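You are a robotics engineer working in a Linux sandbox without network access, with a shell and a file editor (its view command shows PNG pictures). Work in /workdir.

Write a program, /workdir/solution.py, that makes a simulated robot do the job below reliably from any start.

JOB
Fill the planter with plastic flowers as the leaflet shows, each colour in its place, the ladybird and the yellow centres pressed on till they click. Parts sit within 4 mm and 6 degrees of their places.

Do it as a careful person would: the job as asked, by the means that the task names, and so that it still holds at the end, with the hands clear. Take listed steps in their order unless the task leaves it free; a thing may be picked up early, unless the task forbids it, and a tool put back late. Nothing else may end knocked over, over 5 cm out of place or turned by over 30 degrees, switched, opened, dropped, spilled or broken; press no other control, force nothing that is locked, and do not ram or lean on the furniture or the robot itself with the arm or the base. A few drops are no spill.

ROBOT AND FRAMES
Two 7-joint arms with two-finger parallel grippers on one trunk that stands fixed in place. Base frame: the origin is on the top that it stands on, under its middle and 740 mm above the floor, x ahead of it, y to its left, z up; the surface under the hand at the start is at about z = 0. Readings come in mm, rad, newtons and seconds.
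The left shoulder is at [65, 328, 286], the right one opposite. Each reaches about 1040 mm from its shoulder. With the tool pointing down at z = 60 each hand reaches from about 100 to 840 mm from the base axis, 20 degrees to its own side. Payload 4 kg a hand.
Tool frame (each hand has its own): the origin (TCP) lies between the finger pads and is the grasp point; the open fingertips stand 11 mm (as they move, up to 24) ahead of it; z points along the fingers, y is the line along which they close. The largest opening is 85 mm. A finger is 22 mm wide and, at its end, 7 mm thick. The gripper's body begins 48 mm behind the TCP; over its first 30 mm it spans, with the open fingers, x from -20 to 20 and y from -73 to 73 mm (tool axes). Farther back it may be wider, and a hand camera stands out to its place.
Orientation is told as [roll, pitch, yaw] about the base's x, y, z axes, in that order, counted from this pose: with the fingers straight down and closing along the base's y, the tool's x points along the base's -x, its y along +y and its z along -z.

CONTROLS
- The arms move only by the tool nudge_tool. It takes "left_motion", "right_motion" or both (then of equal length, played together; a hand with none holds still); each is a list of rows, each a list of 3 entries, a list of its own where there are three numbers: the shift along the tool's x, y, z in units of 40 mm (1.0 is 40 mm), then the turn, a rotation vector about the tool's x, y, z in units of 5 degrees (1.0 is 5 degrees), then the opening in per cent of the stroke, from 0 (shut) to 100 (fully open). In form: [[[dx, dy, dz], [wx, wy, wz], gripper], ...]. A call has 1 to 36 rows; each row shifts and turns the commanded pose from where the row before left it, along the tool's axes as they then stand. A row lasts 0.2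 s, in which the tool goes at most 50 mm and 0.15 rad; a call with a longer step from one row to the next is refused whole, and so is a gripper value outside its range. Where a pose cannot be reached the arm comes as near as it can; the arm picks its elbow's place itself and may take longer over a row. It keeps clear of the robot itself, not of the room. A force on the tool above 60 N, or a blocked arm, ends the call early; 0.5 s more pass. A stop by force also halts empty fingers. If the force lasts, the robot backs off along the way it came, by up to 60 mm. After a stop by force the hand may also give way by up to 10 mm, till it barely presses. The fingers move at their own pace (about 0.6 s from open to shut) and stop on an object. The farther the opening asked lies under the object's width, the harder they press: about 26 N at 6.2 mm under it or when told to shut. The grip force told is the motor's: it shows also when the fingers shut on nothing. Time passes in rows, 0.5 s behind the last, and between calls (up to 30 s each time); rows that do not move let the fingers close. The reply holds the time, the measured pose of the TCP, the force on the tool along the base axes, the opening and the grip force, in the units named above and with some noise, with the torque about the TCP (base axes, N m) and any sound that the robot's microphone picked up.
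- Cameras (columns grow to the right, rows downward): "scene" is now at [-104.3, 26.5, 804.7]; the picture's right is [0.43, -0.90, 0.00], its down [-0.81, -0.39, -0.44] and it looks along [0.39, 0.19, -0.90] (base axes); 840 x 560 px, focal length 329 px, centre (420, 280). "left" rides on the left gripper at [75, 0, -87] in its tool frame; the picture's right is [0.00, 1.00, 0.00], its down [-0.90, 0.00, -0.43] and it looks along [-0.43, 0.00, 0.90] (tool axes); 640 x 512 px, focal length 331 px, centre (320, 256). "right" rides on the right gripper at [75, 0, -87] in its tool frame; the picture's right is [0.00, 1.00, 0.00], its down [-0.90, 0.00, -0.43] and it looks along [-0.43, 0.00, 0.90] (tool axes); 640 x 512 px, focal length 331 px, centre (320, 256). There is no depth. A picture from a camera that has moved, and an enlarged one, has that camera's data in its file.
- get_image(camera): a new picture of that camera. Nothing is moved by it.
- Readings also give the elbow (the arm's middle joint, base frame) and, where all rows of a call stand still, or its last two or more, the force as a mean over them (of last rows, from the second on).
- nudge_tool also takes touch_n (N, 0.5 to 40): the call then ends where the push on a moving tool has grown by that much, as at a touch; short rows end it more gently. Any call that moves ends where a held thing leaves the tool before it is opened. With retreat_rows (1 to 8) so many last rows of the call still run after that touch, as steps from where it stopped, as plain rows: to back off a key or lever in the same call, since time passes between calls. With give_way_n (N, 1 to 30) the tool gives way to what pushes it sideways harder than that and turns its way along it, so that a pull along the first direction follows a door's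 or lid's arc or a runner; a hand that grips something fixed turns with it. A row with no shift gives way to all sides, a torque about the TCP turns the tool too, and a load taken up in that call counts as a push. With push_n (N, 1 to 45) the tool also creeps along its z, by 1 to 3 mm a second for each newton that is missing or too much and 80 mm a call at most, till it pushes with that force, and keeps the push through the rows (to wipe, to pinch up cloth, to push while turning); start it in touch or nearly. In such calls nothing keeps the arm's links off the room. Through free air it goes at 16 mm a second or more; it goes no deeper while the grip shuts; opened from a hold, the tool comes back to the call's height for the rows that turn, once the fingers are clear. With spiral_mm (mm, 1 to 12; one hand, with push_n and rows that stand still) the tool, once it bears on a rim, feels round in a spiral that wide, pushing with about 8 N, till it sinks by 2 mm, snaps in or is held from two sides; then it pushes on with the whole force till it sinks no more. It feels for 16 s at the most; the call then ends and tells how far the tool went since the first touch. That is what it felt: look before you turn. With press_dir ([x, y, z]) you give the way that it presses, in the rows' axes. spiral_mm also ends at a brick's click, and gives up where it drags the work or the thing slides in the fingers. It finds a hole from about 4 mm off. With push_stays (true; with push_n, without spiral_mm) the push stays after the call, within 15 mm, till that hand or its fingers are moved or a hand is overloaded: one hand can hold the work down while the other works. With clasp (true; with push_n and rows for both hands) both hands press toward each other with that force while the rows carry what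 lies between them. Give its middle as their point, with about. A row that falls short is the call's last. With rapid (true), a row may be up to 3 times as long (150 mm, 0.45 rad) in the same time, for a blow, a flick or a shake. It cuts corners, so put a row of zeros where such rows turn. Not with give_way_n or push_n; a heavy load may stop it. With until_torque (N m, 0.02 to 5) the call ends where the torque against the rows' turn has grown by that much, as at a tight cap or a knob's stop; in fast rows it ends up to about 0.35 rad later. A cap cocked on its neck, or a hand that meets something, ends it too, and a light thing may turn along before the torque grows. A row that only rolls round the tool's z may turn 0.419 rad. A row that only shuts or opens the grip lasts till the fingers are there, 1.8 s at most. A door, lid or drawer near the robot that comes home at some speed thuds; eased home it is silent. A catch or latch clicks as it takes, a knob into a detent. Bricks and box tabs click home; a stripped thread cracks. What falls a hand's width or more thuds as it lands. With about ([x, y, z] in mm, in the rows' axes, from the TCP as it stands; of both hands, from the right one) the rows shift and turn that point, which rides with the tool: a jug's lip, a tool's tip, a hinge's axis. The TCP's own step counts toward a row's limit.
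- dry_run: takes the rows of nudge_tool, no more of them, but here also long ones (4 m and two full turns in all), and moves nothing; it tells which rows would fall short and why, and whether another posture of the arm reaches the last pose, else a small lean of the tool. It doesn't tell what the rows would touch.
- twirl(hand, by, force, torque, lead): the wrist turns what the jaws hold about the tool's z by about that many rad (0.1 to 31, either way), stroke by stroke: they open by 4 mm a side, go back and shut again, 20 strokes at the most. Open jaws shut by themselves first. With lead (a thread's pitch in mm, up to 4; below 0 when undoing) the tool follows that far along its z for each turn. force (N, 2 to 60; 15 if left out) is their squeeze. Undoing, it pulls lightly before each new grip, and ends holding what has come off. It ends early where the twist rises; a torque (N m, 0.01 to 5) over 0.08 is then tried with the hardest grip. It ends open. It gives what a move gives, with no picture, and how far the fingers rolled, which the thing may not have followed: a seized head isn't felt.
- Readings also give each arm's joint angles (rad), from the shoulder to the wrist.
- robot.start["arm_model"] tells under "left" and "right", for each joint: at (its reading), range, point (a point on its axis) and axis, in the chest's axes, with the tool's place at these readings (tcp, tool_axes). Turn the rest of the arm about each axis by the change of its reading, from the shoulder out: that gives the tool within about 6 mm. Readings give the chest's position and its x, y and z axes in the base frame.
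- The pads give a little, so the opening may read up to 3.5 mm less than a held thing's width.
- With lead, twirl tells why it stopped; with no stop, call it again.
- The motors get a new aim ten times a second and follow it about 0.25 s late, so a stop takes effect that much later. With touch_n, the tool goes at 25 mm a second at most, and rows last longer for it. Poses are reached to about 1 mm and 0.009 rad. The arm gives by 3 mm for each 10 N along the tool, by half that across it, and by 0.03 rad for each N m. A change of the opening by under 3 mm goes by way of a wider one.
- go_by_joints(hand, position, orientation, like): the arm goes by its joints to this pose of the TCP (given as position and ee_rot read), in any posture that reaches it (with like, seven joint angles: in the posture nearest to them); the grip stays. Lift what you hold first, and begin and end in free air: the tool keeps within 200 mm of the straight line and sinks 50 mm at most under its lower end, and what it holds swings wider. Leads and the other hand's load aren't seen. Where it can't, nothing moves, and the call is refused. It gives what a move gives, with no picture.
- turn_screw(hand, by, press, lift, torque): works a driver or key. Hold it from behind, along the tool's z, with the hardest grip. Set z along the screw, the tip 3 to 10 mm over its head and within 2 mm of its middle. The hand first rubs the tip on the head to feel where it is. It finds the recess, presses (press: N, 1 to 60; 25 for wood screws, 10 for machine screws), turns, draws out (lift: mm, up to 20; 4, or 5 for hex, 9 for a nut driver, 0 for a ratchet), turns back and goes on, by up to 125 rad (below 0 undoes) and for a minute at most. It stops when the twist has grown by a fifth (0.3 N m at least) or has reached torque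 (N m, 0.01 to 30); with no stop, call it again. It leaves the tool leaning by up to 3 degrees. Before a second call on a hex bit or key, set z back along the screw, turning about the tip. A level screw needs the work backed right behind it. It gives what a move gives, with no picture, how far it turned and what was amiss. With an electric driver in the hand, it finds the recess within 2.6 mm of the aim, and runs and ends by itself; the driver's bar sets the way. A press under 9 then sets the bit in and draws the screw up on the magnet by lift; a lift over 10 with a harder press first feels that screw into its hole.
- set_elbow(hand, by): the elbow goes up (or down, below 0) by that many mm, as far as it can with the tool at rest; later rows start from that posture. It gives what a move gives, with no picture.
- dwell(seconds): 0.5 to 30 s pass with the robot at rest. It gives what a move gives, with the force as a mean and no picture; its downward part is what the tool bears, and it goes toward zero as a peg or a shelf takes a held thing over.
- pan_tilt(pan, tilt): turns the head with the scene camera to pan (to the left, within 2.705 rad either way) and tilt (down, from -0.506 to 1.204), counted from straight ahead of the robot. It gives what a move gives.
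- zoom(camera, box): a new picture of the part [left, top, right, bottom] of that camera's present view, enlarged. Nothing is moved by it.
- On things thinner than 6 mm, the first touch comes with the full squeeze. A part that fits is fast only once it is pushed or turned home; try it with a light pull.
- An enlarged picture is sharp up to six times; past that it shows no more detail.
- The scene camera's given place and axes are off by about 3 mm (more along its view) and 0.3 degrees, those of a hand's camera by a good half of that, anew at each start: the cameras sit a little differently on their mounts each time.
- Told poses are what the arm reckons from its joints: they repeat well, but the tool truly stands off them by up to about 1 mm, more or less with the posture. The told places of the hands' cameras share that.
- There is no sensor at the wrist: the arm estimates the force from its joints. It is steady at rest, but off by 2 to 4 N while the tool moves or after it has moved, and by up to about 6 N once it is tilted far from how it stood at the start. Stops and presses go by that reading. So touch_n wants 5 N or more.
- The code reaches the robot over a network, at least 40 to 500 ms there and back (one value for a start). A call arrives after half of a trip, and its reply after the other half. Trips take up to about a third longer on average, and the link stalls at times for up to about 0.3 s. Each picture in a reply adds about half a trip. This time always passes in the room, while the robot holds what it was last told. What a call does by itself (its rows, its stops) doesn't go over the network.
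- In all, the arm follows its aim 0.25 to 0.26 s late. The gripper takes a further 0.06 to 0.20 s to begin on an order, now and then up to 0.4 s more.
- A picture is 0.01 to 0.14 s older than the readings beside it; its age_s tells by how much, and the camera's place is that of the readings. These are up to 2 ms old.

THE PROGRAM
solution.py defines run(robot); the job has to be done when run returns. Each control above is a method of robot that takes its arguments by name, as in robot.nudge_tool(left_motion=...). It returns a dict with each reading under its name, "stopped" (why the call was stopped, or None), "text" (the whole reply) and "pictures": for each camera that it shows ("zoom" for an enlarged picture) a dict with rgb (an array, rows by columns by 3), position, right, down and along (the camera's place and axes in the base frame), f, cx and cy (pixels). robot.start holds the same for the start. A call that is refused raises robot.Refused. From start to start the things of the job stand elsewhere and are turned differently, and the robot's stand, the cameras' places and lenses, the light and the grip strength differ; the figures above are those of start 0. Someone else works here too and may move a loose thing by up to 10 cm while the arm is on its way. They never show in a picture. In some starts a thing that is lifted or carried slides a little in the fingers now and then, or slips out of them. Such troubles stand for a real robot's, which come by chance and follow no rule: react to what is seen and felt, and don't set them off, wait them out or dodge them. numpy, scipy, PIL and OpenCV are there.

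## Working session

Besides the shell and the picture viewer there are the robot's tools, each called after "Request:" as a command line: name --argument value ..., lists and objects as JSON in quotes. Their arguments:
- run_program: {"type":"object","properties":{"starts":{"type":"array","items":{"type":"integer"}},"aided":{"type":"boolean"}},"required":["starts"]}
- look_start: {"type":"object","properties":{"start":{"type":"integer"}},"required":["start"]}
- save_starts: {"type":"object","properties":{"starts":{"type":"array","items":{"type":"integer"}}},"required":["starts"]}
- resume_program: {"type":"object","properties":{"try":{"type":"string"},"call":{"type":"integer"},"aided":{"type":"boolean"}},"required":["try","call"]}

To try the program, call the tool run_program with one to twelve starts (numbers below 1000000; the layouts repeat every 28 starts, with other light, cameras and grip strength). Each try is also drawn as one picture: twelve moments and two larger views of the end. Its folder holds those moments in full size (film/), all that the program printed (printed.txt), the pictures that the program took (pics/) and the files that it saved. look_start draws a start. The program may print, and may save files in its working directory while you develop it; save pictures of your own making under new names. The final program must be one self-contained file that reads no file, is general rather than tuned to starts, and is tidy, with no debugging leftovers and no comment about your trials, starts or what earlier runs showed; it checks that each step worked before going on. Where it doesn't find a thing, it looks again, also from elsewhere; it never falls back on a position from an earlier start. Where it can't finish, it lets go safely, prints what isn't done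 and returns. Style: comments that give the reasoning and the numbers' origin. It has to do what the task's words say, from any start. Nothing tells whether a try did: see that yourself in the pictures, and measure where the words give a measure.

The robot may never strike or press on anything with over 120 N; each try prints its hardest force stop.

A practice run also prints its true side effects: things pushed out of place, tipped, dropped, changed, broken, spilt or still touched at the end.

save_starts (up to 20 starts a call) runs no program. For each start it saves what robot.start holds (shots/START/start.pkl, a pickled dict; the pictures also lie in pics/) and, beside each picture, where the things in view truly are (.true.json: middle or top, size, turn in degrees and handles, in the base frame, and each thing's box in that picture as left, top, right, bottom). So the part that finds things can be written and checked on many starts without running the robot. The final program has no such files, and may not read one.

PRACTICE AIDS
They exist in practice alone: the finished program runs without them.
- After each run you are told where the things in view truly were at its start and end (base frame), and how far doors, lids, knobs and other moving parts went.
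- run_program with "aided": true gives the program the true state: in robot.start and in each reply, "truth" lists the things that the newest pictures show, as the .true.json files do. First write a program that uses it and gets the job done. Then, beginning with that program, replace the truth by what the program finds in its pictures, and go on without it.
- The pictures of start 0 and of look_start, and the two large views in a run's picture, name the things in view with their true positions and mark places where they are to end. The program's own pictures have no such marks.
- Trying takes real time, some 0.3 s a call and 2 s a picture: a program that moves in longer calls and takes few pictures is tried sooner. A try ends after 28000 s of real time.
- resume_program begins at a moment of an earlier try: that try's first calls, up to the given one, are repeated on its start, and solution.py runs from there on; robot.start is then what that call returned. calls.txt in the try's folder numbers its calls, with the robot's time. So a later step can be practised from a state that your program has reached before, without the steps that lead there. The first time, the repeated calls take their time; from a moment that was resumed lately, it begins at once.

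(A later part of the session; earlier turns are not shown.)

```bash
cd /workdir && cat src/a_kit.py src/b_parts.py src/e_arm.py
```

```text
"""Builds the flower planter kit as its leaflet shows.

The scene camera finds the parts and reads the leaflet. The fits are only 0.3 mm
loose, with lead-ins of about 1.4 mm, so every part and every seat is measured again
from close by, by fitting its outline in a calibrated hand camera. Lengths are in mm,
angles in rad, and a pose is a 4 x 4 matrix in the base frame.
"""
import functools
import itertools
import math
from collections import Counter, namedtuple

import cv2
import numpy as np
from scipy.optimize import least_squares, linear_sum_assignment
from scipy.spatial.transform import Rotation

# ---------------------------------------------------------------- geometry

UP = np.array([0.0, 0.0, 1.0])
FINGERS_DOWN = np.diag([-1.0, 1.0, -1.0])  # the tool's axes at roll = pitch = yaw = 0


class Setback(Exception):
    """A step did not work out; the caller looks again and retries."""


def wrap(angle, period=2 * math.pi):
    return (angle + period / 2) % period - period / 2


def norm(vector):
    return float(np.linalg.norm(vector))


def turn(vector):
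    return cv2.Rodrigues(np.asarray(vector, float))[0]


def turn_vector(matrix):
    return Rotation.from_matrix(matrix).as_rotvec()


def heading(angle):
    return np.array([math.cos(angle), math.sin(angle), 0.0])


def bearing(vector):
    return math.atan2(vector[1], vector[0])


def pose_of(position, axes=np.eye(3)):
    pose = np.eye(4)
    pose[:3, :3], pose[:3, 3] = axes, position
    return pose


def upright(position, yaw=0.0):
    return pose_of(position, turn(UP * yaw))


def shifted(pose, shift):
    return pose_of(pose[:3, 3] + shift, pose[:3, :3])


def inverse(pose):
    return pose_of(-pose[:3, :3].T @ pose[:3, 3], pose[:3, :3].T)


def carry(pose, points):
    return np.asarray(points, float) @ pose[:3, :3].T + pose[:3, 3]


def yaw_of(pose):
    return bearing(pose[:3, 0])


def tilt_of(pose):
    return math.acos(np.clip(pose[2, 2], -1, 1))


def apart(a, b):
    """Level distance between two poses."""
    return norm(a[:2, 3] - b[:2, 3])


def tool_axes(yaw, lean=0.0):
    """Fingers down, turned by yaw, then leant about the line on which they close."""
    return turn(UP * yaw) @ FINGERS_DOWN @ turn([0, lean, 0])


def lathe(profile, x=0.0, y=0.0, sides=36):
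    """Corners of a convex round body, from (radius, height) pairs."""
    angles = np.arange(sides) * 2 * math.pi / sides
    return np.array([[x + r * math.cos(a), y + r * math.sin(a), z]
                     for r, z in profile for a in angles])


def block(xs, ys, zs):
    return np.array(list(itertools.product(xs, ys, zs)), float)


# ---------------------------------------------------------------- the kit
# Sizes are measured in close-up pictures. Each body's origin is the middle of its underside.

TRUST = 0.62  # share of an outline that must be found to believe in a thing


class Kind:
    """A sort of part.

    pieces: convex bodies that make up its shape; folds: how often it looks alike in a full
    turn (0: round); spins: the tool's yaws that can grip it; grasped: the only points that
    the fingers may close on."""

    def __init__(self, name, pieces, folds=0, spins=range(0, 360, 15), grasped=None):
        self.name, self.pieces, self.folds = name, pieces, folds
        self.spins = np.radians(spins)
        self.corners = np.vstack(pieces)
        self.grasped = self.corners if grasped is None else grasped
        self.height = self.corners[:, 2].max()
        self.radius = np.hypot(*self.corners[:, :2].T).max()
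        # Many things are nearly round, but little else fits half the outline of five petals.
        self.trust = 0.5 if folds == 5 else 0.72 if folds < 2 and self.height < 20 else TRUST

    def alike(self):
        """The turns about its axis that leave it as it was."""
        return np.linspace(0, 2 * math.pi, self.folds or 24, endpoint=False)

    def middle(self, pose):
        return carry(pose, UP * self.height / 2)

    def bottom(self, pose):
        return carry(pose, self.corners)[:, 2].min()

    def resting(self, axes, place):
        """Its pose with these axes, its middle over the place and its lowest point level with it."""
        pose = pose_of(place - axes[:, 2] * self.height / 2, axes)
        return shifted(pose, UP * (place[2] - self.bottom(pose)))


def stem_pieces(length):
    return [lathe([(5, 0), (6, 1), (6, STEM_STEP)]),
            lathe([(4.5, STEM_STEP), (4.5, length - STEM_TIP)]),
            lathe([(3, length - STEM_TIP), (3, length - 1.3), (1.7, length)])]


STEM_STEP, STEM_TIP = 58.0, 20.0  # length of the thick foot and of the thin tip
DOME = [(1, 0), (1, 8.5), (0.95, 10), (0.85, 11), (0.63, 12), (0.15, 13)]
LEAF = np.array([[x, side * half, 1.8 + 0.27 * x + face]
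                 for x, half in [(7, 3.8), (10, 7.2), (13, 9.4), (17, 10.1), (21, 8.9), (25, 5.7),
                                 (30.6, 0.2)] for side in (-1, 1) for face in (0, 3.2)])
PETAL = np.vstack([lathe([(8.7, 0), (9.2, 3), (8.9, 9), (7.3, 11.3), (5.5, 12.4)], x=15.9),
                   [[0, 0, 0], [0, 0, 8]]])

# A stem is held by its middle section with its tip well short of the palm. A collar is
# held across its hub, a head between one petal and the two opposite it, and the ladybird
# anywhere but on its bump of a head.
TALL = Kind("tall stem", stem_pieces(144), grasped=lathe([(4.5, 101)]))
SHORT = Kind("short stem", stem_pieces(104), grasped=lathe([(4.5, 76)]))
COLLAR = Kind("leaf collar", [lathe([(10, 0), (10, 14)]), LEAF, LEAF * [-1, 1, 1]],
              folds=2, spins=(0, 180))
HEAD = Kind("head", [PETAL @ turn(UP * k * 0.4 * math.pi) for k in range(5)],
            folds=5, spins=range(18, 360, 36))
CENTRE = Kind("centre", [lathe([(9 * r, z) for r, z in DOME])])
LADYBIRD = Kind("ladybird", [lathe([(10.4 * r, z) for r, z in DOME])], folds=1,
                spins=[side + off for side in (0, 180) for off in range(-45, 46, 15)])
STEMS, SNAPS, ON_STEMS = (TALL, SHORT), (CENTRE, LADYBIRD), (COLLAR, HEAD, CENTRE)
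HEAD_COLOURS = ("red", "white", "purple", "orange", "pink")
# The ladybird's black head and spots: distance from its axis, degrees from its x, radius.
MARKINGS = [(7.6, 0, 2.6)] + [(r, side * a, 1.2) for r, a in [(3.7, 65), (7.2, 108), (6.15, 150)]
                              for side in (-1, 1)]

PLANTER_TOP, HOLE_RIM, HOLE_FLOOR = 40.0, 38.4, 12.0  # the dark rim lies under the lead-in
PLANTER = [np.vstack([lathe([(14, 0), (14, PLANTER_TOP)], x, y, 24)
                      for x in (-141, 141) for y in (-23, 23)])]
PLANTER_FACE = [PLANTER[0][PLANTER[0][:, 2] > 0]]  # its glossy sides mirror the table
HOLES = np.array([[x, 10.0, HOLE_RIM] for x in range(-120, 121, 60)])
HOLE = [lathe([(6.3, 0)])]
PEG_AT = np.array([-90.0, -21.0, PLANTER_TOP])
PEG = [lathe([(3, 0), (3, 5.8), (1.8, 7)])]
SNAP_DEPTH = 7.0  # how far the peg or a stem's tip goes into its cap
RACK_TOP, RACK_FLOOR = 38.0, 6.0
RACK = [block((-113, 113), (-25, 25), (0, RACK_TOP))]
# The leaflet is an A3 board leaning back by 30 degrees. In its view from above, the five
# yellow centres make a level row; its origin is on the table under the middle one.
DOT_HEIGHT, DOT_PITCH, LEAFLET_LEAN = 59.5, 23.6, math.radians(30)
LEAFLET_MIDDLE = 134.0
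LEAFLET = [block((x - 34, x - 19), LEAFLET_MIDDLE + np.array([-211, 211]), (0, 1.74 * (x + 15)))
           for x in range(0, 150, 15)]


class Part:
    """A loose part. One that has `fallen` may lie any way up."""

    def __init__(self, kind, colour, pose, fallen=False):
        self.kind, self.colour, self.pose, self.fallen = kind, colour, pose, fallen
        self.failed = []  # holds that did not work

    def middle(self):
        return self.kind.middle(self.pose)


class Seat:
    """Where a part belongs, in the planter's frame. `depth` is how far the part slides
    after first meeting what takes it, and `stem` is the kind of stem in its hole."""

    def __init__(self, kind, colour, hole=None):
        self.kind, self.colour, self.hole = kind, colour, hole
        self.filled = self.home = self.checked = False
        self.attempts = self.unseen = 0
        self.failed = []  # holds with which a part could not be seated
        if kind is LADYBIRD:
            self.stem, self.depth, self.place = None, SNAP_DEPTH, upright(PEG_AT, -math.pi / 2)
            return
        self.stem = SHORT if hole % 2 else TALL
        if kind in STEMS:
            entry, self.depth = PLANTER_TOP, PLANTER_TOP - HOLE_FLOOR
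        else:
            entry = HOLE_FLOOR + self.stem.height
            self.depth = {COLLAR: TALL.height - STEM_STEP, HEAD: STEM_TIP, CENTRE: SNAP_DEPTH}[kind]
        self.place = upright([*HOLES[hole, :2], entry - self.depth])

    def __str__(self):
        where = "" if self.hole is None else f" of flower {self.hole + 1}"
        return f"{self.colour} {self.kind.name}{where}"


def seats_in_order(colours):
    """The leaflet's steps 2 to 4. Within a step, low parts go first, so that the hand
    never has to work between taller neighbours."""
    low_first = (1, 3, 0, 2, 4)
    seats = [Seat(LADYBIRD, "red")]
    seats += [Seat(SHORT if hole % 2 else TALL, "green", hole) for hole in low_first]
    seats += [Seat(COLLAR, "teal", hole) for hole in (0, 2, 4)]
    for hole in low_first:
        seats += [Seat(HEAD, colours[hole], hole), Seat(CENTRE, "yellow", hole)]
    return seats


# ---------------------------------------------------------------- the robot

STROKE = 85.0
CAMERA_ON_TOOL = pose_of([75.0, 0.0, -87.2], np.array([[0, 1, 0], [-0.9026, 0, -0.4305],
                                                        [-0.4305, 0, 0.9026]]).T)
WRIST_TURN = 2.85  # the last joint ends at 3.05 rad either way


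def fingertips(opening):
    """How far the fingertips stand ahead of the TCP, as felt on the table."""
    return float(np.interp(opening, [19, 35, 51, 68, 85], [24.4, 23.4, 21.2, 17.2, 11.4]))


def finger_boxes(opening):
    """Pads, finger backs, links and palm, as ranges along the tool's x, y and z."""
    tip, half = fingertips(opening), opening / 2
    knuckles = 64 + 9 * opening / STROKE
    boxes = [((-20, 20), (-knuckles, knuckles), (-75, -48))]
    for side in (-1, 1):
        for x, inner, outer, back, front in [(11, 0, 7.5, 38, 0), (8, 7, 14, 45, 16),
                                             (20, 1, 16, 70, 37), (14, 14, 33, 70, 43)]:
            boxes.append(((-x, x), (side * (half + inner), side * (half + outer)),
                          (tip - back, tip - front)))
    return boxes


@functools.lru_cache(maxsize=None)
def hand_points(opening):
    """Points over the faces that the hand can turn down: fingers, body, camera, wrist."""
    boxes = finger_boxes(opening) + [((-38, 38), (-42, 42), (-130, -75)),
                                     ((58, 102), (-20, 20), (-130, -72)),
                                     ((0, 102), (-48, 48), (-220, -130))]
    faces = [lathe([(48, z) for z in range(-360, -129, 23)], sides=20)]
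    for box in boxes:
        spacing = 6 if box[2][1] > -100 else 14
        xs, ys, zs = (np.linspace(a, b, int(abs(b - a) / spacing) + 2) for a, b in box)
        faces += [block(xs, ys, zs[-1:]), block(xs[[0, -1]], ys, zs)]
    return np.vstack(faces)


class Camera:
    """Takes whole pictures, and enlarged ones of a place in the room."""

    def __init__(self, robot, name):
        self.robot, self.name, self.mount = robot, name, np.zeros(6)
        self.lens = View(robot.start["pictures"][name])

    def develop(self, picture):
        return View(picture, self.mount)

    def whole(self):
        view = self.develop(self.robot.get_image(camera=self.name)["pictures"][self.name])
        self.lens.told = view.told
        return view

    def enlarged(self, points, margin):
        self.lens.remount(self.mount)
        points = np.reshape(points, (-1, 3))
        pixels, size = self.lens.project(points), self.lens.size
        extent = np.ptp(pixels, axis=0) + 2 * margin * self.lens.scale(points.mean(axis=0))
        half = size / 2 * np.clip((extent / size).max(), 1 / 6, 1)  # sharp up to six times
        middle = np.clip((pixels.min(axis=0) + pixels.max(axis=0)) / 2, half, size - half)
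        box = [int(round(edge)) for edge in (*(middle - half), *(middle + half))]
        return self.develop(self.robot.zoom(camera=self.name, box=box)["pictures"]["zoom"])


class Arm(Camera):
    """An arm with its gripper and hand camera. It is kept elbow up, in an upright plane
    through its base, so that only the hand ever comes near the things on the table."""

    def __init__(self, robot, name):
        super().__init__(robot, name)
        start = robot.start
        model = start["arm_model"][name]
        chest = pose_of(start["chest position"], np.array(start["chest axes"]).T)
        joints, tcp = carry(chest, model["point"]), carry(chest, model["tcp"])
        self.shoulder = np.array([*joints[0, :2], joints[1, 2]])
        self.upper, self.fore = norm(joints[3] - joints[1]), norm(joints[5] - joints[3])
        self.hand = norm(tcp - joints[5])
        self.sense = math.copysign(1, model["axis"][0][2])  # the two arms are mirrored
        self.bends = model["range"][3][1] - 0.04, model["range"][5][1] - 0.1
        self.opening, self.calibrated, self.parked = STROKE, False, False
        self.part = self.grip = None  # what it holds, and its pose in the tool's frame
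        self.sounds = ""
        self.note(start)
        self.aim = self.pose  # rows count from the commanded pose, which is not told

    def note(self, reply):
        angles = Rotation.from_euler("xyz", reply[f"{self.name}_ee_rot"])
        self.pose = pose_of(reply[f"{self.name}_position"], angles.as_matrix() @ FINGERS_DOWN)
        self.width = reply[f"{self.name}_grip_width"]
        self.force = np.array(reply[f"{self.name}_ft_force"])
        self.stopped = reply["stopped"]
        self.sounds += f" {reply.get('heard') or ''}".rstrip()
        log_reply(self, reply)  #DBG

    def develop(self, picture):
        view = View(picture, self.mount)
        view.tool = view.told @ inverse(CAMERA_ON_TOOL)
        palm, *fingers = (block(*box) for box in finger_boxes(self.width))
        view.hide([palm - UP * 6, *fingers], view.tool)  # the palm's near edge is bevelled
        return view

    def enlarged(self, points, margin):
        self.lens.told = self.pose @ CAMERA_ON_TOOL
        return super().enlarged(points, margin)

    def polar(self, tool):
        """The wrist's azimuth and radius about the base, the TCP's height, the tool's turn
        from 'camera outward', and its lean."""
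        wrist = tool[:3, 3] - self.hand * tool[:3, 2] - self.shoulder
        yaw = bearing(tool[:3, 1]) - math.pi / 2
        return np.array([bearing(wrist), norm(wrist[:2]), tool[2, 3],
                         wrap(yaw - bearing(wrist) - math.pi), math.atan2(tool[2, 0], -tool[2, 2])])

    def from_polar(self, azimuth, radius, z, twist, lean):
        axes = tool_axes(azimuth + twist + math.pi, lean)
        x, y, _ = self.shoulder + radius * heading(azimuth) + self.hand * axes[:, 2]
        return pose_of([x, y, z], axes)

    def radii(self, z, lean):
        """The wrist's least and greatest radius with the TCP at this height."""
        rise = z + self.hand * math.cos(lean) - self.shoulder[2]
        spans = [self.upper ** 2 + self.fore ** 2 + 2 * self.upper * self.fore * math.cos(bend)
                 for bend in (self.bends[0], 0.3)]
        near, far = (math.sqrt(max(span - rise ** 2, 0)) for span in spans)
        return max(near, 190.0), far  # nearer than that, the hand would meet the upper arm

    def posture(self, tool):
        """The elbow-up joint angles for the pose."""
        azimuth, radius, z, _, lean = self.polar(tool)
        rise = z + self.hand * math.cos(lean) - self.shoulder[2]
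        elbow = math.acos(np.clip((radius ** 2 + rise ** 2 - self.upper ** 2 - self.fore ** 2)
                                  / (2 * self.upper * self.fore), -1, 1))
        shoulder = math.atan2(radius, rise) - math.atan2(self.fore * math.sin(elbow),
                                                         self.upper + self.fore * math.cos(elbow))
        wrist = (turn(UP * azimuth) @ turn([0, shoulder + elbow, 0])).T @ tool[:3, :3]
        return [self.sense * azimuth, shoulder, 0.0, elbow,
                -self.sense * math.atan2(wrist[1, 2], wrist[0, 2]), tilt_of(wrist),
                self.sense * math.atan2(wrist[2, 1], wrist[2, 0])]

    def reaches(self, tool):
        """Whether the pose is within the joints' ranges and well off the wrist's dead centre."""
        azimuth, radius, z, twist, lean = self.polar(tool)
        near, far = self.radii(z, lean)
        if not (near <= radius <= far and abs(twist) < WRIST_TURN and abs(azimuth) < 2.6):
            return False
        swivel, bend, roll = self.posture(tool)[4:]
        return abs(swivel) < 2.0 and 0.2 < bend < self.bends[1] and abs(roll) < WRIST_TURN

    def play(self, rows, **options):
        grip = 100 * self.opening / STROKE
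        rows = [[(shift / 40).tolist(), (np.degrees(twist) / 5).tolist(), grip]
                for shift, twist in rows]
        self.note(self.robot.nudge_tool(**{f"{self.name}_motion": rows}, **options))

    def rest(self, rows=1, **options):
        self.play([(np.zeros(3), np.zeros(3))] * rows, **options)

    def set_opening(self, opening):
        self.opening = float(np.clip(opening, 0, STROKE))
        self.rest()

    def slide(self, target, step=30.0, **options):
        """Goes straight to the pose, at most `step` mm a row. False if it was stopped."""
        start, shift = self.aim, target[:3, 3] - self.aim[:3, 3]
        twist = turn_vector(start[:3, :3].T @ target[:3, :3])
        count = min(math.ceil(max(norm(shift) / step, norm(twist) / 0.12, 1)), 36)
        self.play([((start[:3, :3] @ turn(twist * k / count)).T @ shift / count, twist / count)
                   for k in range(count)], **options)
        done = 1.0
        if self.stopped:
            done = (self.pose[:3, 3] - start[:3, 3]) @ shift / max(shift @ shift, 1e-6)
        self.aim = pose_of(start[:3, 3] + done * shift,
                           start[:3, :3] @ turn(twist * np.clip(done, 0, 1)))
        return not self.stopped

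    def move(self, target, step=30.0):
        """A straight move through free air. A press leaves the commanded pose deeper than
        the tool, so the move after it falls short and is made up for."""
        if self.slide(target, step) and norm(self.pose[:3, 3] - target[:3, 3]) > 2:
            self.aim = pose_of(self.pose[:3, 3], self.aim[:3, :3])
            self.slide(target, step)
        self.check_arrival(target)

    def check_arrival(self, target):
        if self.stopped or norm(self.pose[:3, 3] - target[:3, 3]) > 5:
            self.aim = self.pose
            raise Setback(f"the {self.name} arm did not arrive ({self.stopped})")

    def settle(self, target, point):
        """Moves, then corrects until `point` (tool frame) is level within 0.5 mm of its aim.
        The joints stick in steps as small as that, so each correction includes a bob."""
        self.move(target, 15.0)
        for _ in range(4):
            error = (carry(target, point) - carry(self.pose, point)) * [1, 1, 0]
            if norm(error) < 0.5:
                break
            self.slide(shifted(self.aim, 0.6 * error + UP * 5))
            self.slide(shifted(self.aim, UP * -5), 2.5)

    def swing(self, target):
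        angles = Rotation.from_matrix(target[:3, :3] @ FINGERS_DOWN).as_euler("xyz")
        self.parked = False
        try:
            self.note(self.robot.go_by_joints(hand=self.name, position=target[:3, 3].tolist(),
                                              orientation=angles.tolist(),
                                              like=[float(q) for q in self.posture(target)]))
        except self.robot.Refused as refusal:
            raise Setback(f"the {self.name} arm found no way ({refusal})") from refusal
        self.aim = target
        self.check_arrival(target)

    def has_dropped(self):
        """The thinnest thing that it carries is a stem of 9 mm."""
        return self.part is not None and self.width < 4
```

```bash
cd /workdir && cat src/c_vision.py src/d_find.py
```

```text
# ---------------------------------------------------------------- pictures

# Pictures are scaled so that the table top gets this colour. Hue (degrees) and strength
# are then taken in the plane (log red/green, log blue/green) about the colour of white
# plastic. Each entry gives the hue sector that a colour fills and its least strength.
TABLE_RGB = np.array([170.0, 153.0, 120.0])
NEUTRAL = (0.05, -0.12)
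HUES = {"red": (-22, 17, 0.55), "pink": (17, 48, 0.25), "purple": (48, 100, 0.24),
        "blue": (105, 160, 0.2), "teal": (160, 205, 0.3), "green": (210, 258, 0.4),
        "yellow": (260, 292, 0.42), "orange": (292, 338, 0.55)}


class View:
    """One picture with its camera. `mount` corrects the camera's told place and axes."""

    def __init__(self, picture, mount=np.zeros(6)):
        self.rgb = np.asarray(picture["rgb"], np.float32)
        self.f = picture["f"]
        self.centre = np.array([picture["cx"], picture["cy"]]) - 0.5
        self.size = np.array(self.rgb.shape[1::-1])
        axes = np.array([picture["right"], picture["down"], picture["along"]]).T
        self.told = pose_of(picture["position"], Rotation.from_matrix(axes).as_matrix())
        self.remount(mount)
        self.gain = np.ones(3, np.float32)
        self.hidden = np.zeros(self.rgb.shape[:2], np.uint8)
        self._tints = None

    def remount(self, mount):
        camera = self.told @ pose_of(mount[:3], turn(mount[3:]))
        self.eye, self.axes = camera[:3, 3], camera[:3, :3]

    def project(self, points):
        local = (np.asarray(points, float) - self.eye) @ self.axes
        return self.centre + self.f * local[..., :2] / np.maximum(local[..., 2:], 1.0)

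    def on_level(self, pixels, z):
        """Where the rays through these pixels meet the height z."""
        flat = (np.asarray(pixels, float) - self.centre) / self.f
        rays = flat @ self.axes[:, :2].T + self.axes[:, 2]
        return self.eye + rays * (z - self.eye[2]) / np.minimum(rays[..., 2:], -1e-3)

    def scale(self, point):
        """Pixels to the millimetre at this point."""
        return self.f / max((point - self.eye) @ self.axes[:, 2], 1.0)

    def shows(self, pixels):
        inside = ((pixels >= 1) & (pixels <= self.size - 2)).all(axis=-1)
        return inside & (pick(self.hidden, pixels) == 0)

    def cover(self, pieces, pose=np.eye(4), grow=0.0):
        """Mask of what these convex pieces cover, widened by `grow` mm."""
        mask = np.zeros(self.rgb.shape[:2], np.uint8)
        for piece in pieces:
            points = carry(pose, piece)
            if ((points - self.eye) @ self.axes[:, 2]).min() > 10:
                hull = cv2.convexHull(self.project(points).round().astype(np.int32))
                cv2.fillConvexPoly(mask, hull, 1)
                if grow:
                    width = int(2 * grow * self.scale(points.mean(axis=0)))
                    cv2.polylines(mask, [hull], True, 1, min(max(width, 1), 250))
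        return mask

    def hide(self, pieces, pose):
        self.hidden |= self.cover(pieces, pose, 0.6)

    def balance(self, table_points):
        """Evens out exposure and colour cast, given points where the table is bare."""
        pixels = self.project(table_points)
        found = pick(self.rgb, pixels[self.shows(pixels)]) + 4
        warmth = np.log(found[:, 0] / found[:, 2])
        found = found[(warmth > -0.02) & (warmth < 0.75) & (found[:, 1] > 55)]
        if len(found) > 30:
            self.gain = (TABLE_RGB / np.median(found, axis=0)).astype(np.float32)
            self._tints = None

    def tints(self):
        """Per pixel: log red/green, log blue/green, log brightness against the table."""
        if self._tints is None:
            logs = np.log((cv2.GaussianBlur(self.rgb, (0, 0), 0.7) + 4) * self.gain)
            self._tints = np.dstack([logs[..., 0] - logs[..., 1], logs[..., 2] - logs[..., 1],
                                     logs.max(axis=2) - math.log(TABLE_RGB[0])])
        return self._tints

    def colour(self, name):
        tints = self.tints()
        a, b, light = tints[..., 0] - NEUTRAL[0], tints[..., 1] - NEUTRAL[1], tints[..., 2]
        strength = np.hypot(a, b)
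        if name == "white":
            mask = (b - a > -0.08) & (strength < 0.3) & (light > -0.4)
        elif name == "greenish":  # a glossy stem seen end on mirrors what is under it
            mask = tints[..., :2].max(axis=2) < -0.08
        else:
            low, high, least = HUES[name]
            hue = np.degrees(np.arctan2(b, a))
            mask = ((hue - low) % 360 < high - low) & (strength > least) & (light > -1.7)
        return (mask & (self.hidden == 0)).astype(np.uint8)


def pick(image, pixels):
    """The nearest pixels' values; beyond the border, the border's."""
    columns = np.clip(np.rint(pixels[..., 0]), 0, image.shape[1] - 1).astype(int)
    rows = np.clip(np.rint(pixels[..., 1]), 0, image.shape[0] - 1).astype(int)
    return image[rows, columns]


def sample(image, pixels):
    """Interpolated values for a two-dimensional array of pixels."""
    pixels = np.asarray(pixels, np.float32)
    return cv2.remap(np.asarray(image, np.float32), pixels[..., 0], pixels[..., 1],
                     cv2.INTER_LINEAR, borderMode=cv2.BORDER_REPLICATE)


def disc(radius):
    side = 2 * max(int(round(radius)), 1) + 1
    return cv2.getStructuringElement(cv2.MORPH_ELLIPSE, (side, side))


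def blobs(mask, least):
    """The pixels of each connected patch with at least so many of them, largest first."""
    count, labels, stats, _ = cv2.connectedComponentsWithStats(mask, connectivity=4)
    for label in sorted(range(1, count), key=lambda k: -stats[k, 4]):
        x, y, w, h, area = stats[label]
        if area >= least:
            yield np.argwhere(labels[y:y + h, x:x + w] == label)[:, ::-1] + [x, y]


# ---------------------------------------------------------------- outline fitting

def outline(view, pieces, pose, spacing):
    """Points of a body (its own frame) on its outline, and their normals in the picture."""
    hulls = []
    for piece in pieces:
        pixels = view.project(carry(pose, piece))
        order = cv2.convexHull(pixels.astype(np.float32), returnPoints=False)[:, 0]
        order = np.append(order, order[0])
        edges = np.diff(pixels[order], axis=0)
        lengths = np.maximum(np.hypot(*edges.T), 1e-6)
        normals = edges[:, ::-1] * [1, -1] / lengths[:, None]
        hulls.append((piece[order], lengths, normals, (pixels[order[:-1]] * normals).sum(axis=1)))
    step = spacing * view.scale(pose[:3, 3])
    all_points, all_normals = [], []
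    for index, (corners, lengths, normals, _) in enumerate(hulls):
        marks = np.append(0, np.cumsum(lengths))
        along = np.arange(step / 2, marks[-1], step)
        points = np.column_stack([np.interp(along, marks, column) for column in corners.T])
        normals = normals[np.searchsorted(marks, along) - 1]
        beyond = view.project(carry(pose, points)) + normals * step / 2
        keep = view.shows(beyond) & view.shows(beyond - normals * step)
        for other, (_, _, sides, offsets) in enumerate(hulls):
            if other != index:
                keep &= (beyond @ sides.T - offsets).max(axis=1) > 0
        all_points.append(points[keep])
        all_normals.append(normals[keep])
    return np.vstack(all_points), np.vstack(all_normals)


def likeness(view, pieces, pose):
    """How much each pixel looks like the body rather than like what surrounds it (0 to 1).
    The colours are learnt from the picture itself, so light and background do not matter."""
    inside = (view.cover(pieces, pose) > 0) & (view.hidden == 0)
    around = (view.cover(pieces, pose, 7) > 0) & ~inside
    cells = np.clip((view.tints() + [1.6, 1.6, 2.4]) / [0.05, 0.05, 0.2], 0, [63, 63, 15])
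    cells = cells.astype(np.int32) @ np.array([64 * 16, 16, 1], np.int32)
    shares = []
    for region in (inside, around):
        counts = np.bincount(cells[region], minlength=64 * 64 * 16).reshape(64, 64, 16)
        counts = cv2.GaussianBlur(counts.astype(np.float32), (0, 0), 0.7)
        shares.append(counts.ravel() / max(region.sum(), 1))
    return (shares[0] / (shares[0] + shares[1] + 1e-6))[cells].astype(np.float32)


def find_edges(view, inside, pixels, normals, reach, scale):
    """Along each normal, how far off (px) the body ends, and how clearly (0 to 1)."""
    band = max(int(1.2 * scale), 2)
    steps = np.arange(-int(reach * scale) - band - 1, int(reach * scale) + band + 2)
    lines = pixels[:, None] + normals[:, None] * steps[:, None]
    sums = np.cumsum(sample(inside, lines), axis=1)
    drop = (2 * sums[:, band:-band] - sums[:, :-2 * band] - sums[:, 2 * band:]) / band
    places = steps[band:-band] + 0.5
    best = np.argmax(drop - 0.15 * np.abs(places) / places[-1], axis=1)
    # The colour classes say which edge it is; the colour's steepest change says where.
    change = np.square(np.diff(sample(view.rgb, lines), axis=1)).sum(axis=2)
    near = np.abs(places - places[best, None]) <= max(0.3 * scale, 1.5)
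    weights = np.square(change[:, band:band + len(places)]) * near + 1e-6 * near
    return (weights * places).sum(axis=1) / weights.sum(axis=1), drop[np.arange(len(best)), best]


def fit(views, pieces, pose, doubt, colour=None, reach=4.0, above=-np.inf, spacing=1.0,
        axes=np.eye(3), pivot=np.zeros(3)):
    """Moves a body until its outline lies on the edges in all the views.

    `doubt` is how far the first guess may be off: three shifts and three turns along
    `axes`, about its point `pivot`. Only the body above the height `above` is used.
    Returns the pose and the share of the outline that found its edge."""
    doubt = np.kron(np.eye(2), axes) * doubt
    moved, share = np.zeros(6), 0.0
    for span in (reach, reach, max(reach / 2, 1.5), 1.5, 1.2):
        slopes, gaps, clarity, slack = [], [], [], []
        for view in views:
            points, normals = outline(view, pieces, pose, spacing)
            keep = points[:, 2] > above
            if keep.sum() < 6:
                continue
            points, normals = carry(pose, points[keep]), normals[keep]
            pixels, scale = view.project(points), view.scale(points.mean(axis=0))
            inside = view.colour(colour) if colour else likeness(view, pieces, pose)
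            gap, clear = find_edges(view, inside, pixels, normals, span, scale)
            slope = np.column_stack([((view.project(points + 0.1 * axis) - pixels) * normals)
                                     .sum(axis=1) for axis in np.eye(3)]) * 10 / scale
            slopes.append(np.hstack([slope, np.cross(points - carry(pose, pivot), slope)]))
            gaps.append(gap / scale)
            clarity.append(clear)
            slack.append(np.full(len(gap), 0.6 + 1.0 / scale))
        if not slopes:
            return pose, 0.0
        slopes, gaps = np.vstack(slopes) @ doubt, np.concatenate(gaps)
        clear = np.concatenate(clarity) > 0.3
        step = np.zeros(6)
        for width in (span, span / 2, span / 4, span / 4):
            # Neighbouring edge points err together, so each counts as good to 0.5 mm only.
            weights = clear / (1 + ((gaps - slopes @ step) / width) ** 2) ** 2 / 0.5 ** 2
            step = np.linalg.solve(slopes.T * weights @ slopes + np.eye(6),
                                   slopes.T * weights @ gaps - moved)
        moved += step
        share = float(np.mean(clear & (np.abs(gaps - slopes @ step) < np.concatenate(slack))))
        step = doubt @ step
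        pose = pose_of(carry(pose, pivot) + step[:3], turn(step[3:]) @ pose[:3, :3]) @ pose_of(-pivot)
    return pose, share


# ---------------------------------------------------------------- finding things

def locate(view, mask, pieces, pose, span, yaws=(0.0,), grain=1.5, above=-np.inf):
    """Tries level shifts (up to `span`) and turns, for the pose at which the mask is set
    just inside the body's outline and not outside. Returns that pose and its score."""
    mask = cv2.GaussianBlur(mask.astype(np.float32), (0, 0),
                            max(0.4 * grain * view.scale(pose[:3, 3]), 0.5))
    steps = np.arange(-int(span / grain), int(span / grain) + 1) * grain
    shifts = block(steps, steps, [0])
    best, best_score = pose, -1.0
    for yaw in yaws:
        trial = pose_of(pose[:3, 3], turn(UP * yaw) @ pose[:3, :3])
        points, normals = outline(view, pieces, trial, 1.5 * grain)
        keep = points[:, 2] > above
        if keep.sum() < 4:
            continue
        points = carry(trial, points[keep])
        inward = normals[keep] * -grain * view.scale(points.mean(axis=0))
        pixels = view.project(points + shifts[:, None])
        scores = (pick(mask, pixels + inward) - pick(mask, pixels - inward)).mean(axis=1)
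        scores -= 0.03 * np.linalg.norm(shifts, axis=1) / span  # a tie goes to the nearer
        if scores.max() > best_score:
            best, best_score = shifted(trial, shifts[scores.argmax()]), float(scores.max())
    return best, best_score


def filled_share(view, pieces, pose, colour):
    """How much of the body's area in the picture has the colour."""
    area = (view.cover(pieces, pose) > 0) & (view.hidden == 0)
    return float(view.colour(colour)[area].mean()) if area.any() else 0.0


def refine(views, kind, pose, doubt, **options):
    """`fit` for a part. A stem is too thin to learn its colours from a rough guess."""
    return fit(views, kind.pieces, pose, np.array(doubt) * ([1] * 5 + [kind.folds > 1]),
               "greenish" if kind in STEMS else None, **options)


def sunk(kind):
    """The height on an upright part below which it may be hidden in a hole."""
    return RACK_TOP if kind in STEMS else -np.inf


def spot(view, kind, colour, guess, span):
    """Looks for an upright part near the guess. Returns its pose and a trust from 0 to 1."""
    yaws = np.arange(0, 2 * math.pi / kind.folds, 0.105) if kind.folds > 1 else np.zeros(1)
    colour = "greenish" if kind in STEMS else colour
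    pose, score = locate(view, view.colour(colour), kind.pieces, guess, span, yaws - yaws.mean(),
                         above=sunk(kind))
    if score < 0.2:
        return pose, 0.0
    pose, share = refine([view], kind, pose, [3, 3, 0.5, 0, 0, 0.1], above=sunk(kind))
    # Glare can whiten more than half of a glossy part.
    if filled_share(view, kind.pieces, pose, colour) < (0.45 if colour == "white" else 0.2):
        return pose, 0.0
    if kind is LADYBIRD:
        pose, match = face_ladybird(view, pose)
        share *= match > 0.3
    return pose, share


def spot_fallen(views, kind, colour, middle, floor):
    """Looks for a part that may lie any way up, with its middle near this point. All the
    ways are ranked by the area that they share with the colour, and the best are fitted.
    An outline hardly tells up from down, but its height over the `floor` does, and so does
    the dark bore in a cap's underside."""
    colour = "greenish" if kind in STEMS else colour
    size = max(kind.height / 2, kind.radius) + 6
    patches = [view.colour(colour) & view.cover([lathe([(size, -9), (size, 9)]) + middle])
               for view in views]
    rough = [piece[::3] if len(piece) > 60 else piece for piece in kind.pieces]

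    def overlap(pose):
        areas = [view.cover(rough, pose) & (view.hidden == 0) for view in views]
        return np.mean([np.count_nonzero(area & patch) / max(np.count_nonzero(area | patch), 1)
                        for area, patch in zip(areas, patches)])

    def rate(pose, share, penalty):
        for view in views if kind in SNAPS and pose[2, 2] < -0.7 else []:
            bore, face = (np.median(pick(view.rgb.sum(axis=2), view.project(carry(pose, ring))))
                          for ring in (lathe([(1.5, 0), (2.5, 0)]), lathe([(6, 0), (7.5, 0)])))
            penalty += (-0.2 if bore < 0.75 * face else 0.2) / len(views)
        results.append((share + overlap(pose) - penalty, pose, share))

    rolls = np.arange(0, 2 * math.pi / kind.folds - 0.1, 0.31) if kind.folds > 1 else [0.0]
    results = []
    for tilt in np.radians([0, 50, 70, 90, 110, 130] if kind in STEMS else [0, 35, 90, 145, 180]):
        yaws = np.arange(0, 6.2, 0.07 if kind in STEMS else 0.35) if math.sin(tilt) > 0.1 else [0.0]
        turns = [turn(UP * yaw) @ turn([0, tilt, 0]) @ turn(UP * roll)
                 for yaw in yaws for roll in rolls]
        poses = sorted((pose_of(middle - axes[:, 2] * kind.height / 2, axes) for axes in turns),
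                       key=overlap, reverse=True)
        reverse = [pose for pose in poses if pose[:3, 2] @ poses[0][:3, 2] < -0.5]
        for pose in poses[:1] + reverse[:1]:
            if abs(math.sin(2 * tilt)) < 0.1:
                rest = kind.resting(pose[:3, :3], np.array([*middle[:2], floor]))
                rest, _ = fit(views, kind.pieces, rest, [4, 4, 0, 0, 0, 0.2], colour, 6.0)
                rate(*refine(views, kind, rest, [2, 2, 0.05, 0, 0, 0.1], reach=3.0), 0.0)
            # Lying on or against something is less likely, and has more freedom to fit.
            pose, share = refine(views, kind, pose, [4, 4, 4, 0.15, 0.15, 0.2], reach=6.0,
                                 axes=pose[:3, :3], pivot=UP * kind.height / 2)
            rate(pose, share, 0.15 + min(0.06 * abs(kind.bottom(pose) - floor), 0.3))
    _, pose, share = max(results, key=lambda result: result[0])
    log('   fallen', sorted([(round(r[0], 2), round(np.degrees(tilt_of(r[1]))), round(kind.bottom(r[1]))) for r in results])[::-1][:5])  #DBG
    return pose, share * (overlap(pose) > 0.5)


def face_ladybird(view, pose):
    """Turns the pose to where the black markings match, and says how well they do."""
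    angles = np.radians(np.arange(360))
    rings = np.array([[r * heading(a) for a in angles] for r in np.arange(2.5, 8.6, 0.5)])
    pattern = np.any([np.linalg.norm(rings - r * heading(math.radians(a)), axis=2) < size
                      for r, a, size in MARKINGS], axis=0).astype(float)
    pixels = view.project(carry(pose, rings + UP * 12.5))
    dull = -sample(view.rgb[..., 0] - view.rgb[..., 1], pixels)
    dull = np.maximum(dull, np.median(dull) * 0.7)  # so that shading on the red doesn't count
    pattern, dull = pattern - pattern.mean(), dull - dull.mean()
    matches = [(np.roll(pattern, k, axis=1) * dull).sum() for k in range(360)]
    return (pose @ upright([0, 0, 0], angles[np.argmax(matches)]),
            max(matches) / (norm(pattern) * norm(dull) + 1e-6))


def spot_dark(view, pieces, guess, span):
    """The place of a hole or of the peg, both dark on the pale planter; None if not there."""
    blue = view.rgb[..., 2]
    around = pick(blue, view.project(guess + lathe([(14, 0), (20, 0)])))
    dark = (blue < 0.62 * np.median(around)) & (view.colour("greenish") == 0)
    pose, score = locate(view, dark, pieces, upright(guess), span, grain=1.0)
    if score < 0.45:
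        return None
    pose, share = fit([view], pieces, pose, [2, 2, 0, 0, 0, 0], reach=1.5, spacing=0.5)
    return pose[:3, 3] if share > 0.7 else None


def planter_through(marks, places):
    """The planter's pose that brings its own points `marks` nearest to these places."""
    a, b = np.array(marks) @ [1, 1j, 0], np.array(places) @ [1, 1j, 0]
    yaw = float(np.angle(np.vdot(a - a.mean(), b - b.mean())))
    origin = b.mean() - a.mean() * np.exp(1j * yaw)
    return upright([origin.real, origin.imag, 0], yaw)


def planter_blue(view):
    """The blue mask with the marbling's white streaks closed."""
    scale = view.f / (view.eye[2] - PLANTER_TOP)
    return cv2.morphologyEx(view.colour("blue"), cv2.MORPH_CLOSE, disc(7 * scale))


def planter_guesses(view):
    """Rough poses of the blue patches that are about as large as the planter."""
    guesses = []
    for pixels in blobs(planter_blue(view), 400):
        points = view.on_level(pixels, 0.75 * PLANTER_TOP)[:, :2].astype(np.float32)
        (x, y), (a, b), angle = cv2.minAreaRect(points)
        misfit = abs(max(a, b) - 315) + 2 * abs(min(a, b) - 80)
        if misfit < 160:
            guesses.append((misfit, upright([x, y, 0], math.radians(angle + 90 * (a < b)))))
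    return [pose for _, pose in sorted(guesses, key=lambda guess: guess[0])]


def planter_by_holes(view, guess):
    """The row of holes lies off the middle, which tells the planter's ends apart."""
    guess, _ = locate(view, planter_blue(view), PLANTER, guess, 75, np.arange(-5, 6) * 0.02, 3)
    for yaw in (0, math.pi):
        pose = guess @ upright([0, 0, 0], yaw)
        found = [(hole, spot_dark(view, HOLE, carry(pose, hole), 8)) for hole in HOLES]
        found = [pair for pair in found if pair[1] is not None]
        if len(found) >= 3:
            return planter_through(*zip(*found))
    return None


def standing_stems(view):
    """Rough places of stems that stand in the rack: upright green lines that begin at its top."""
    green = cv2.GaussianBlur(view.colour("green").astype(np.float32), (0, 0), 0.6)
    feet = view.on_level(np.argwhere(green > 0.5)[:, ::-1], RACK_TOP) * [1, 1, 0]
    feet = np.unique(np.round(feet[np.hypot(*feet[:, :2].T) < 1100] / 1.5), axis=0) * 1.5
    near = (view.eye - feet) * [1, 1, 0]
    near /= np.linalg.norm(near, axis=1, keepdims=True) + 1e-6
    side = np.cross(near, UP)

    def greenness(offset, heights):
        lines = (feet + offset)[:, None] + np.outer(heights, UP)
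        return pick(green, view.project(lines)).mean(axis=1)

    shaft = np.arange(RACK_TOP, 95, 4)
    scores = (greenness(0, shaft) - 0.5 * greenness(near * 9, [RACK_TOP, RACK_TOP - 4])
              - 0.4 * (greenness(side * 10, shaft) + greenness(side * -10, shaft)))
    places = []
    while len(scores) and scores.max() > 0.55:
        places.append(feet[scores.argmax()] + UP * RACK_FLOOR)
        scores[np.linalg.norm(feet - places[-1], axis=1) < 30] = 0
    return places


def spot_stem(view, place):
    """Kind, pose and trust of the stem that stands near this place."""
    pose, _ = spot(view, SHORT, "green", upright(place), 12)
    beyond = carry(pose, np.outer(np.arange(SHORT.height + 10, TALL.height - 5), UP))
    kind = TALL if pick(view.colour("green"), view.project(beyond)).mean() > 0.5 else SHORT
    return (kind, *spot(view, kind, "green", pose, 12))


def read_leaflet(view):
    """Finds the row of five yellow centres in the leaflet's view from above. Returns the
    leaflet's pose and the petals' colours from the ladybird's end on, or None."""
    dots = [view.on_level(pixels.mean(axis=0), DOT_HEIGHT)
            for pixels in blobs(view.colour("yellow"), 8)]
    dots = np.array(dots[:120]).reshape(-1, 3)
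    for first, last in itertools.permutations(dots, 2):
        row = np.linspace(first, last, 5)
        yaw = bearing(last - first) + math.pi / 2
        if (abs(norm(last - first) - 4 * DOT_PITCH) > 6 or heading(yaw) @ (first - view.eye) < 0
                or np.linalg.norm(row[:, None] - dots, axis=2).min(axis=1).max() > 1.5):
            continue
        pose = upright(row[2] * [1, 1, 0], yaw)
        board = pose[:3, :3] @ turn([0, LEAFLET_LEAN - math.pi / 2, 0])
        petals = view.project(row[:, None] + lathe([(6, 0), (7.5, 0)]) @ board.T)
        votes = np.array([pick(view.colour(name), petals).mean(axis=1) for name in HEAD_COLOURS])
        flowers, chosen = linear_sum_assignment(-votes.T)
        if np.sort(votes[chosen, flowers])[1] < 0.15:  # four sure colours settle the fifth
            continue
        return pose, [HEAD_COLOURS[k] for k in chosen]
    return None
```

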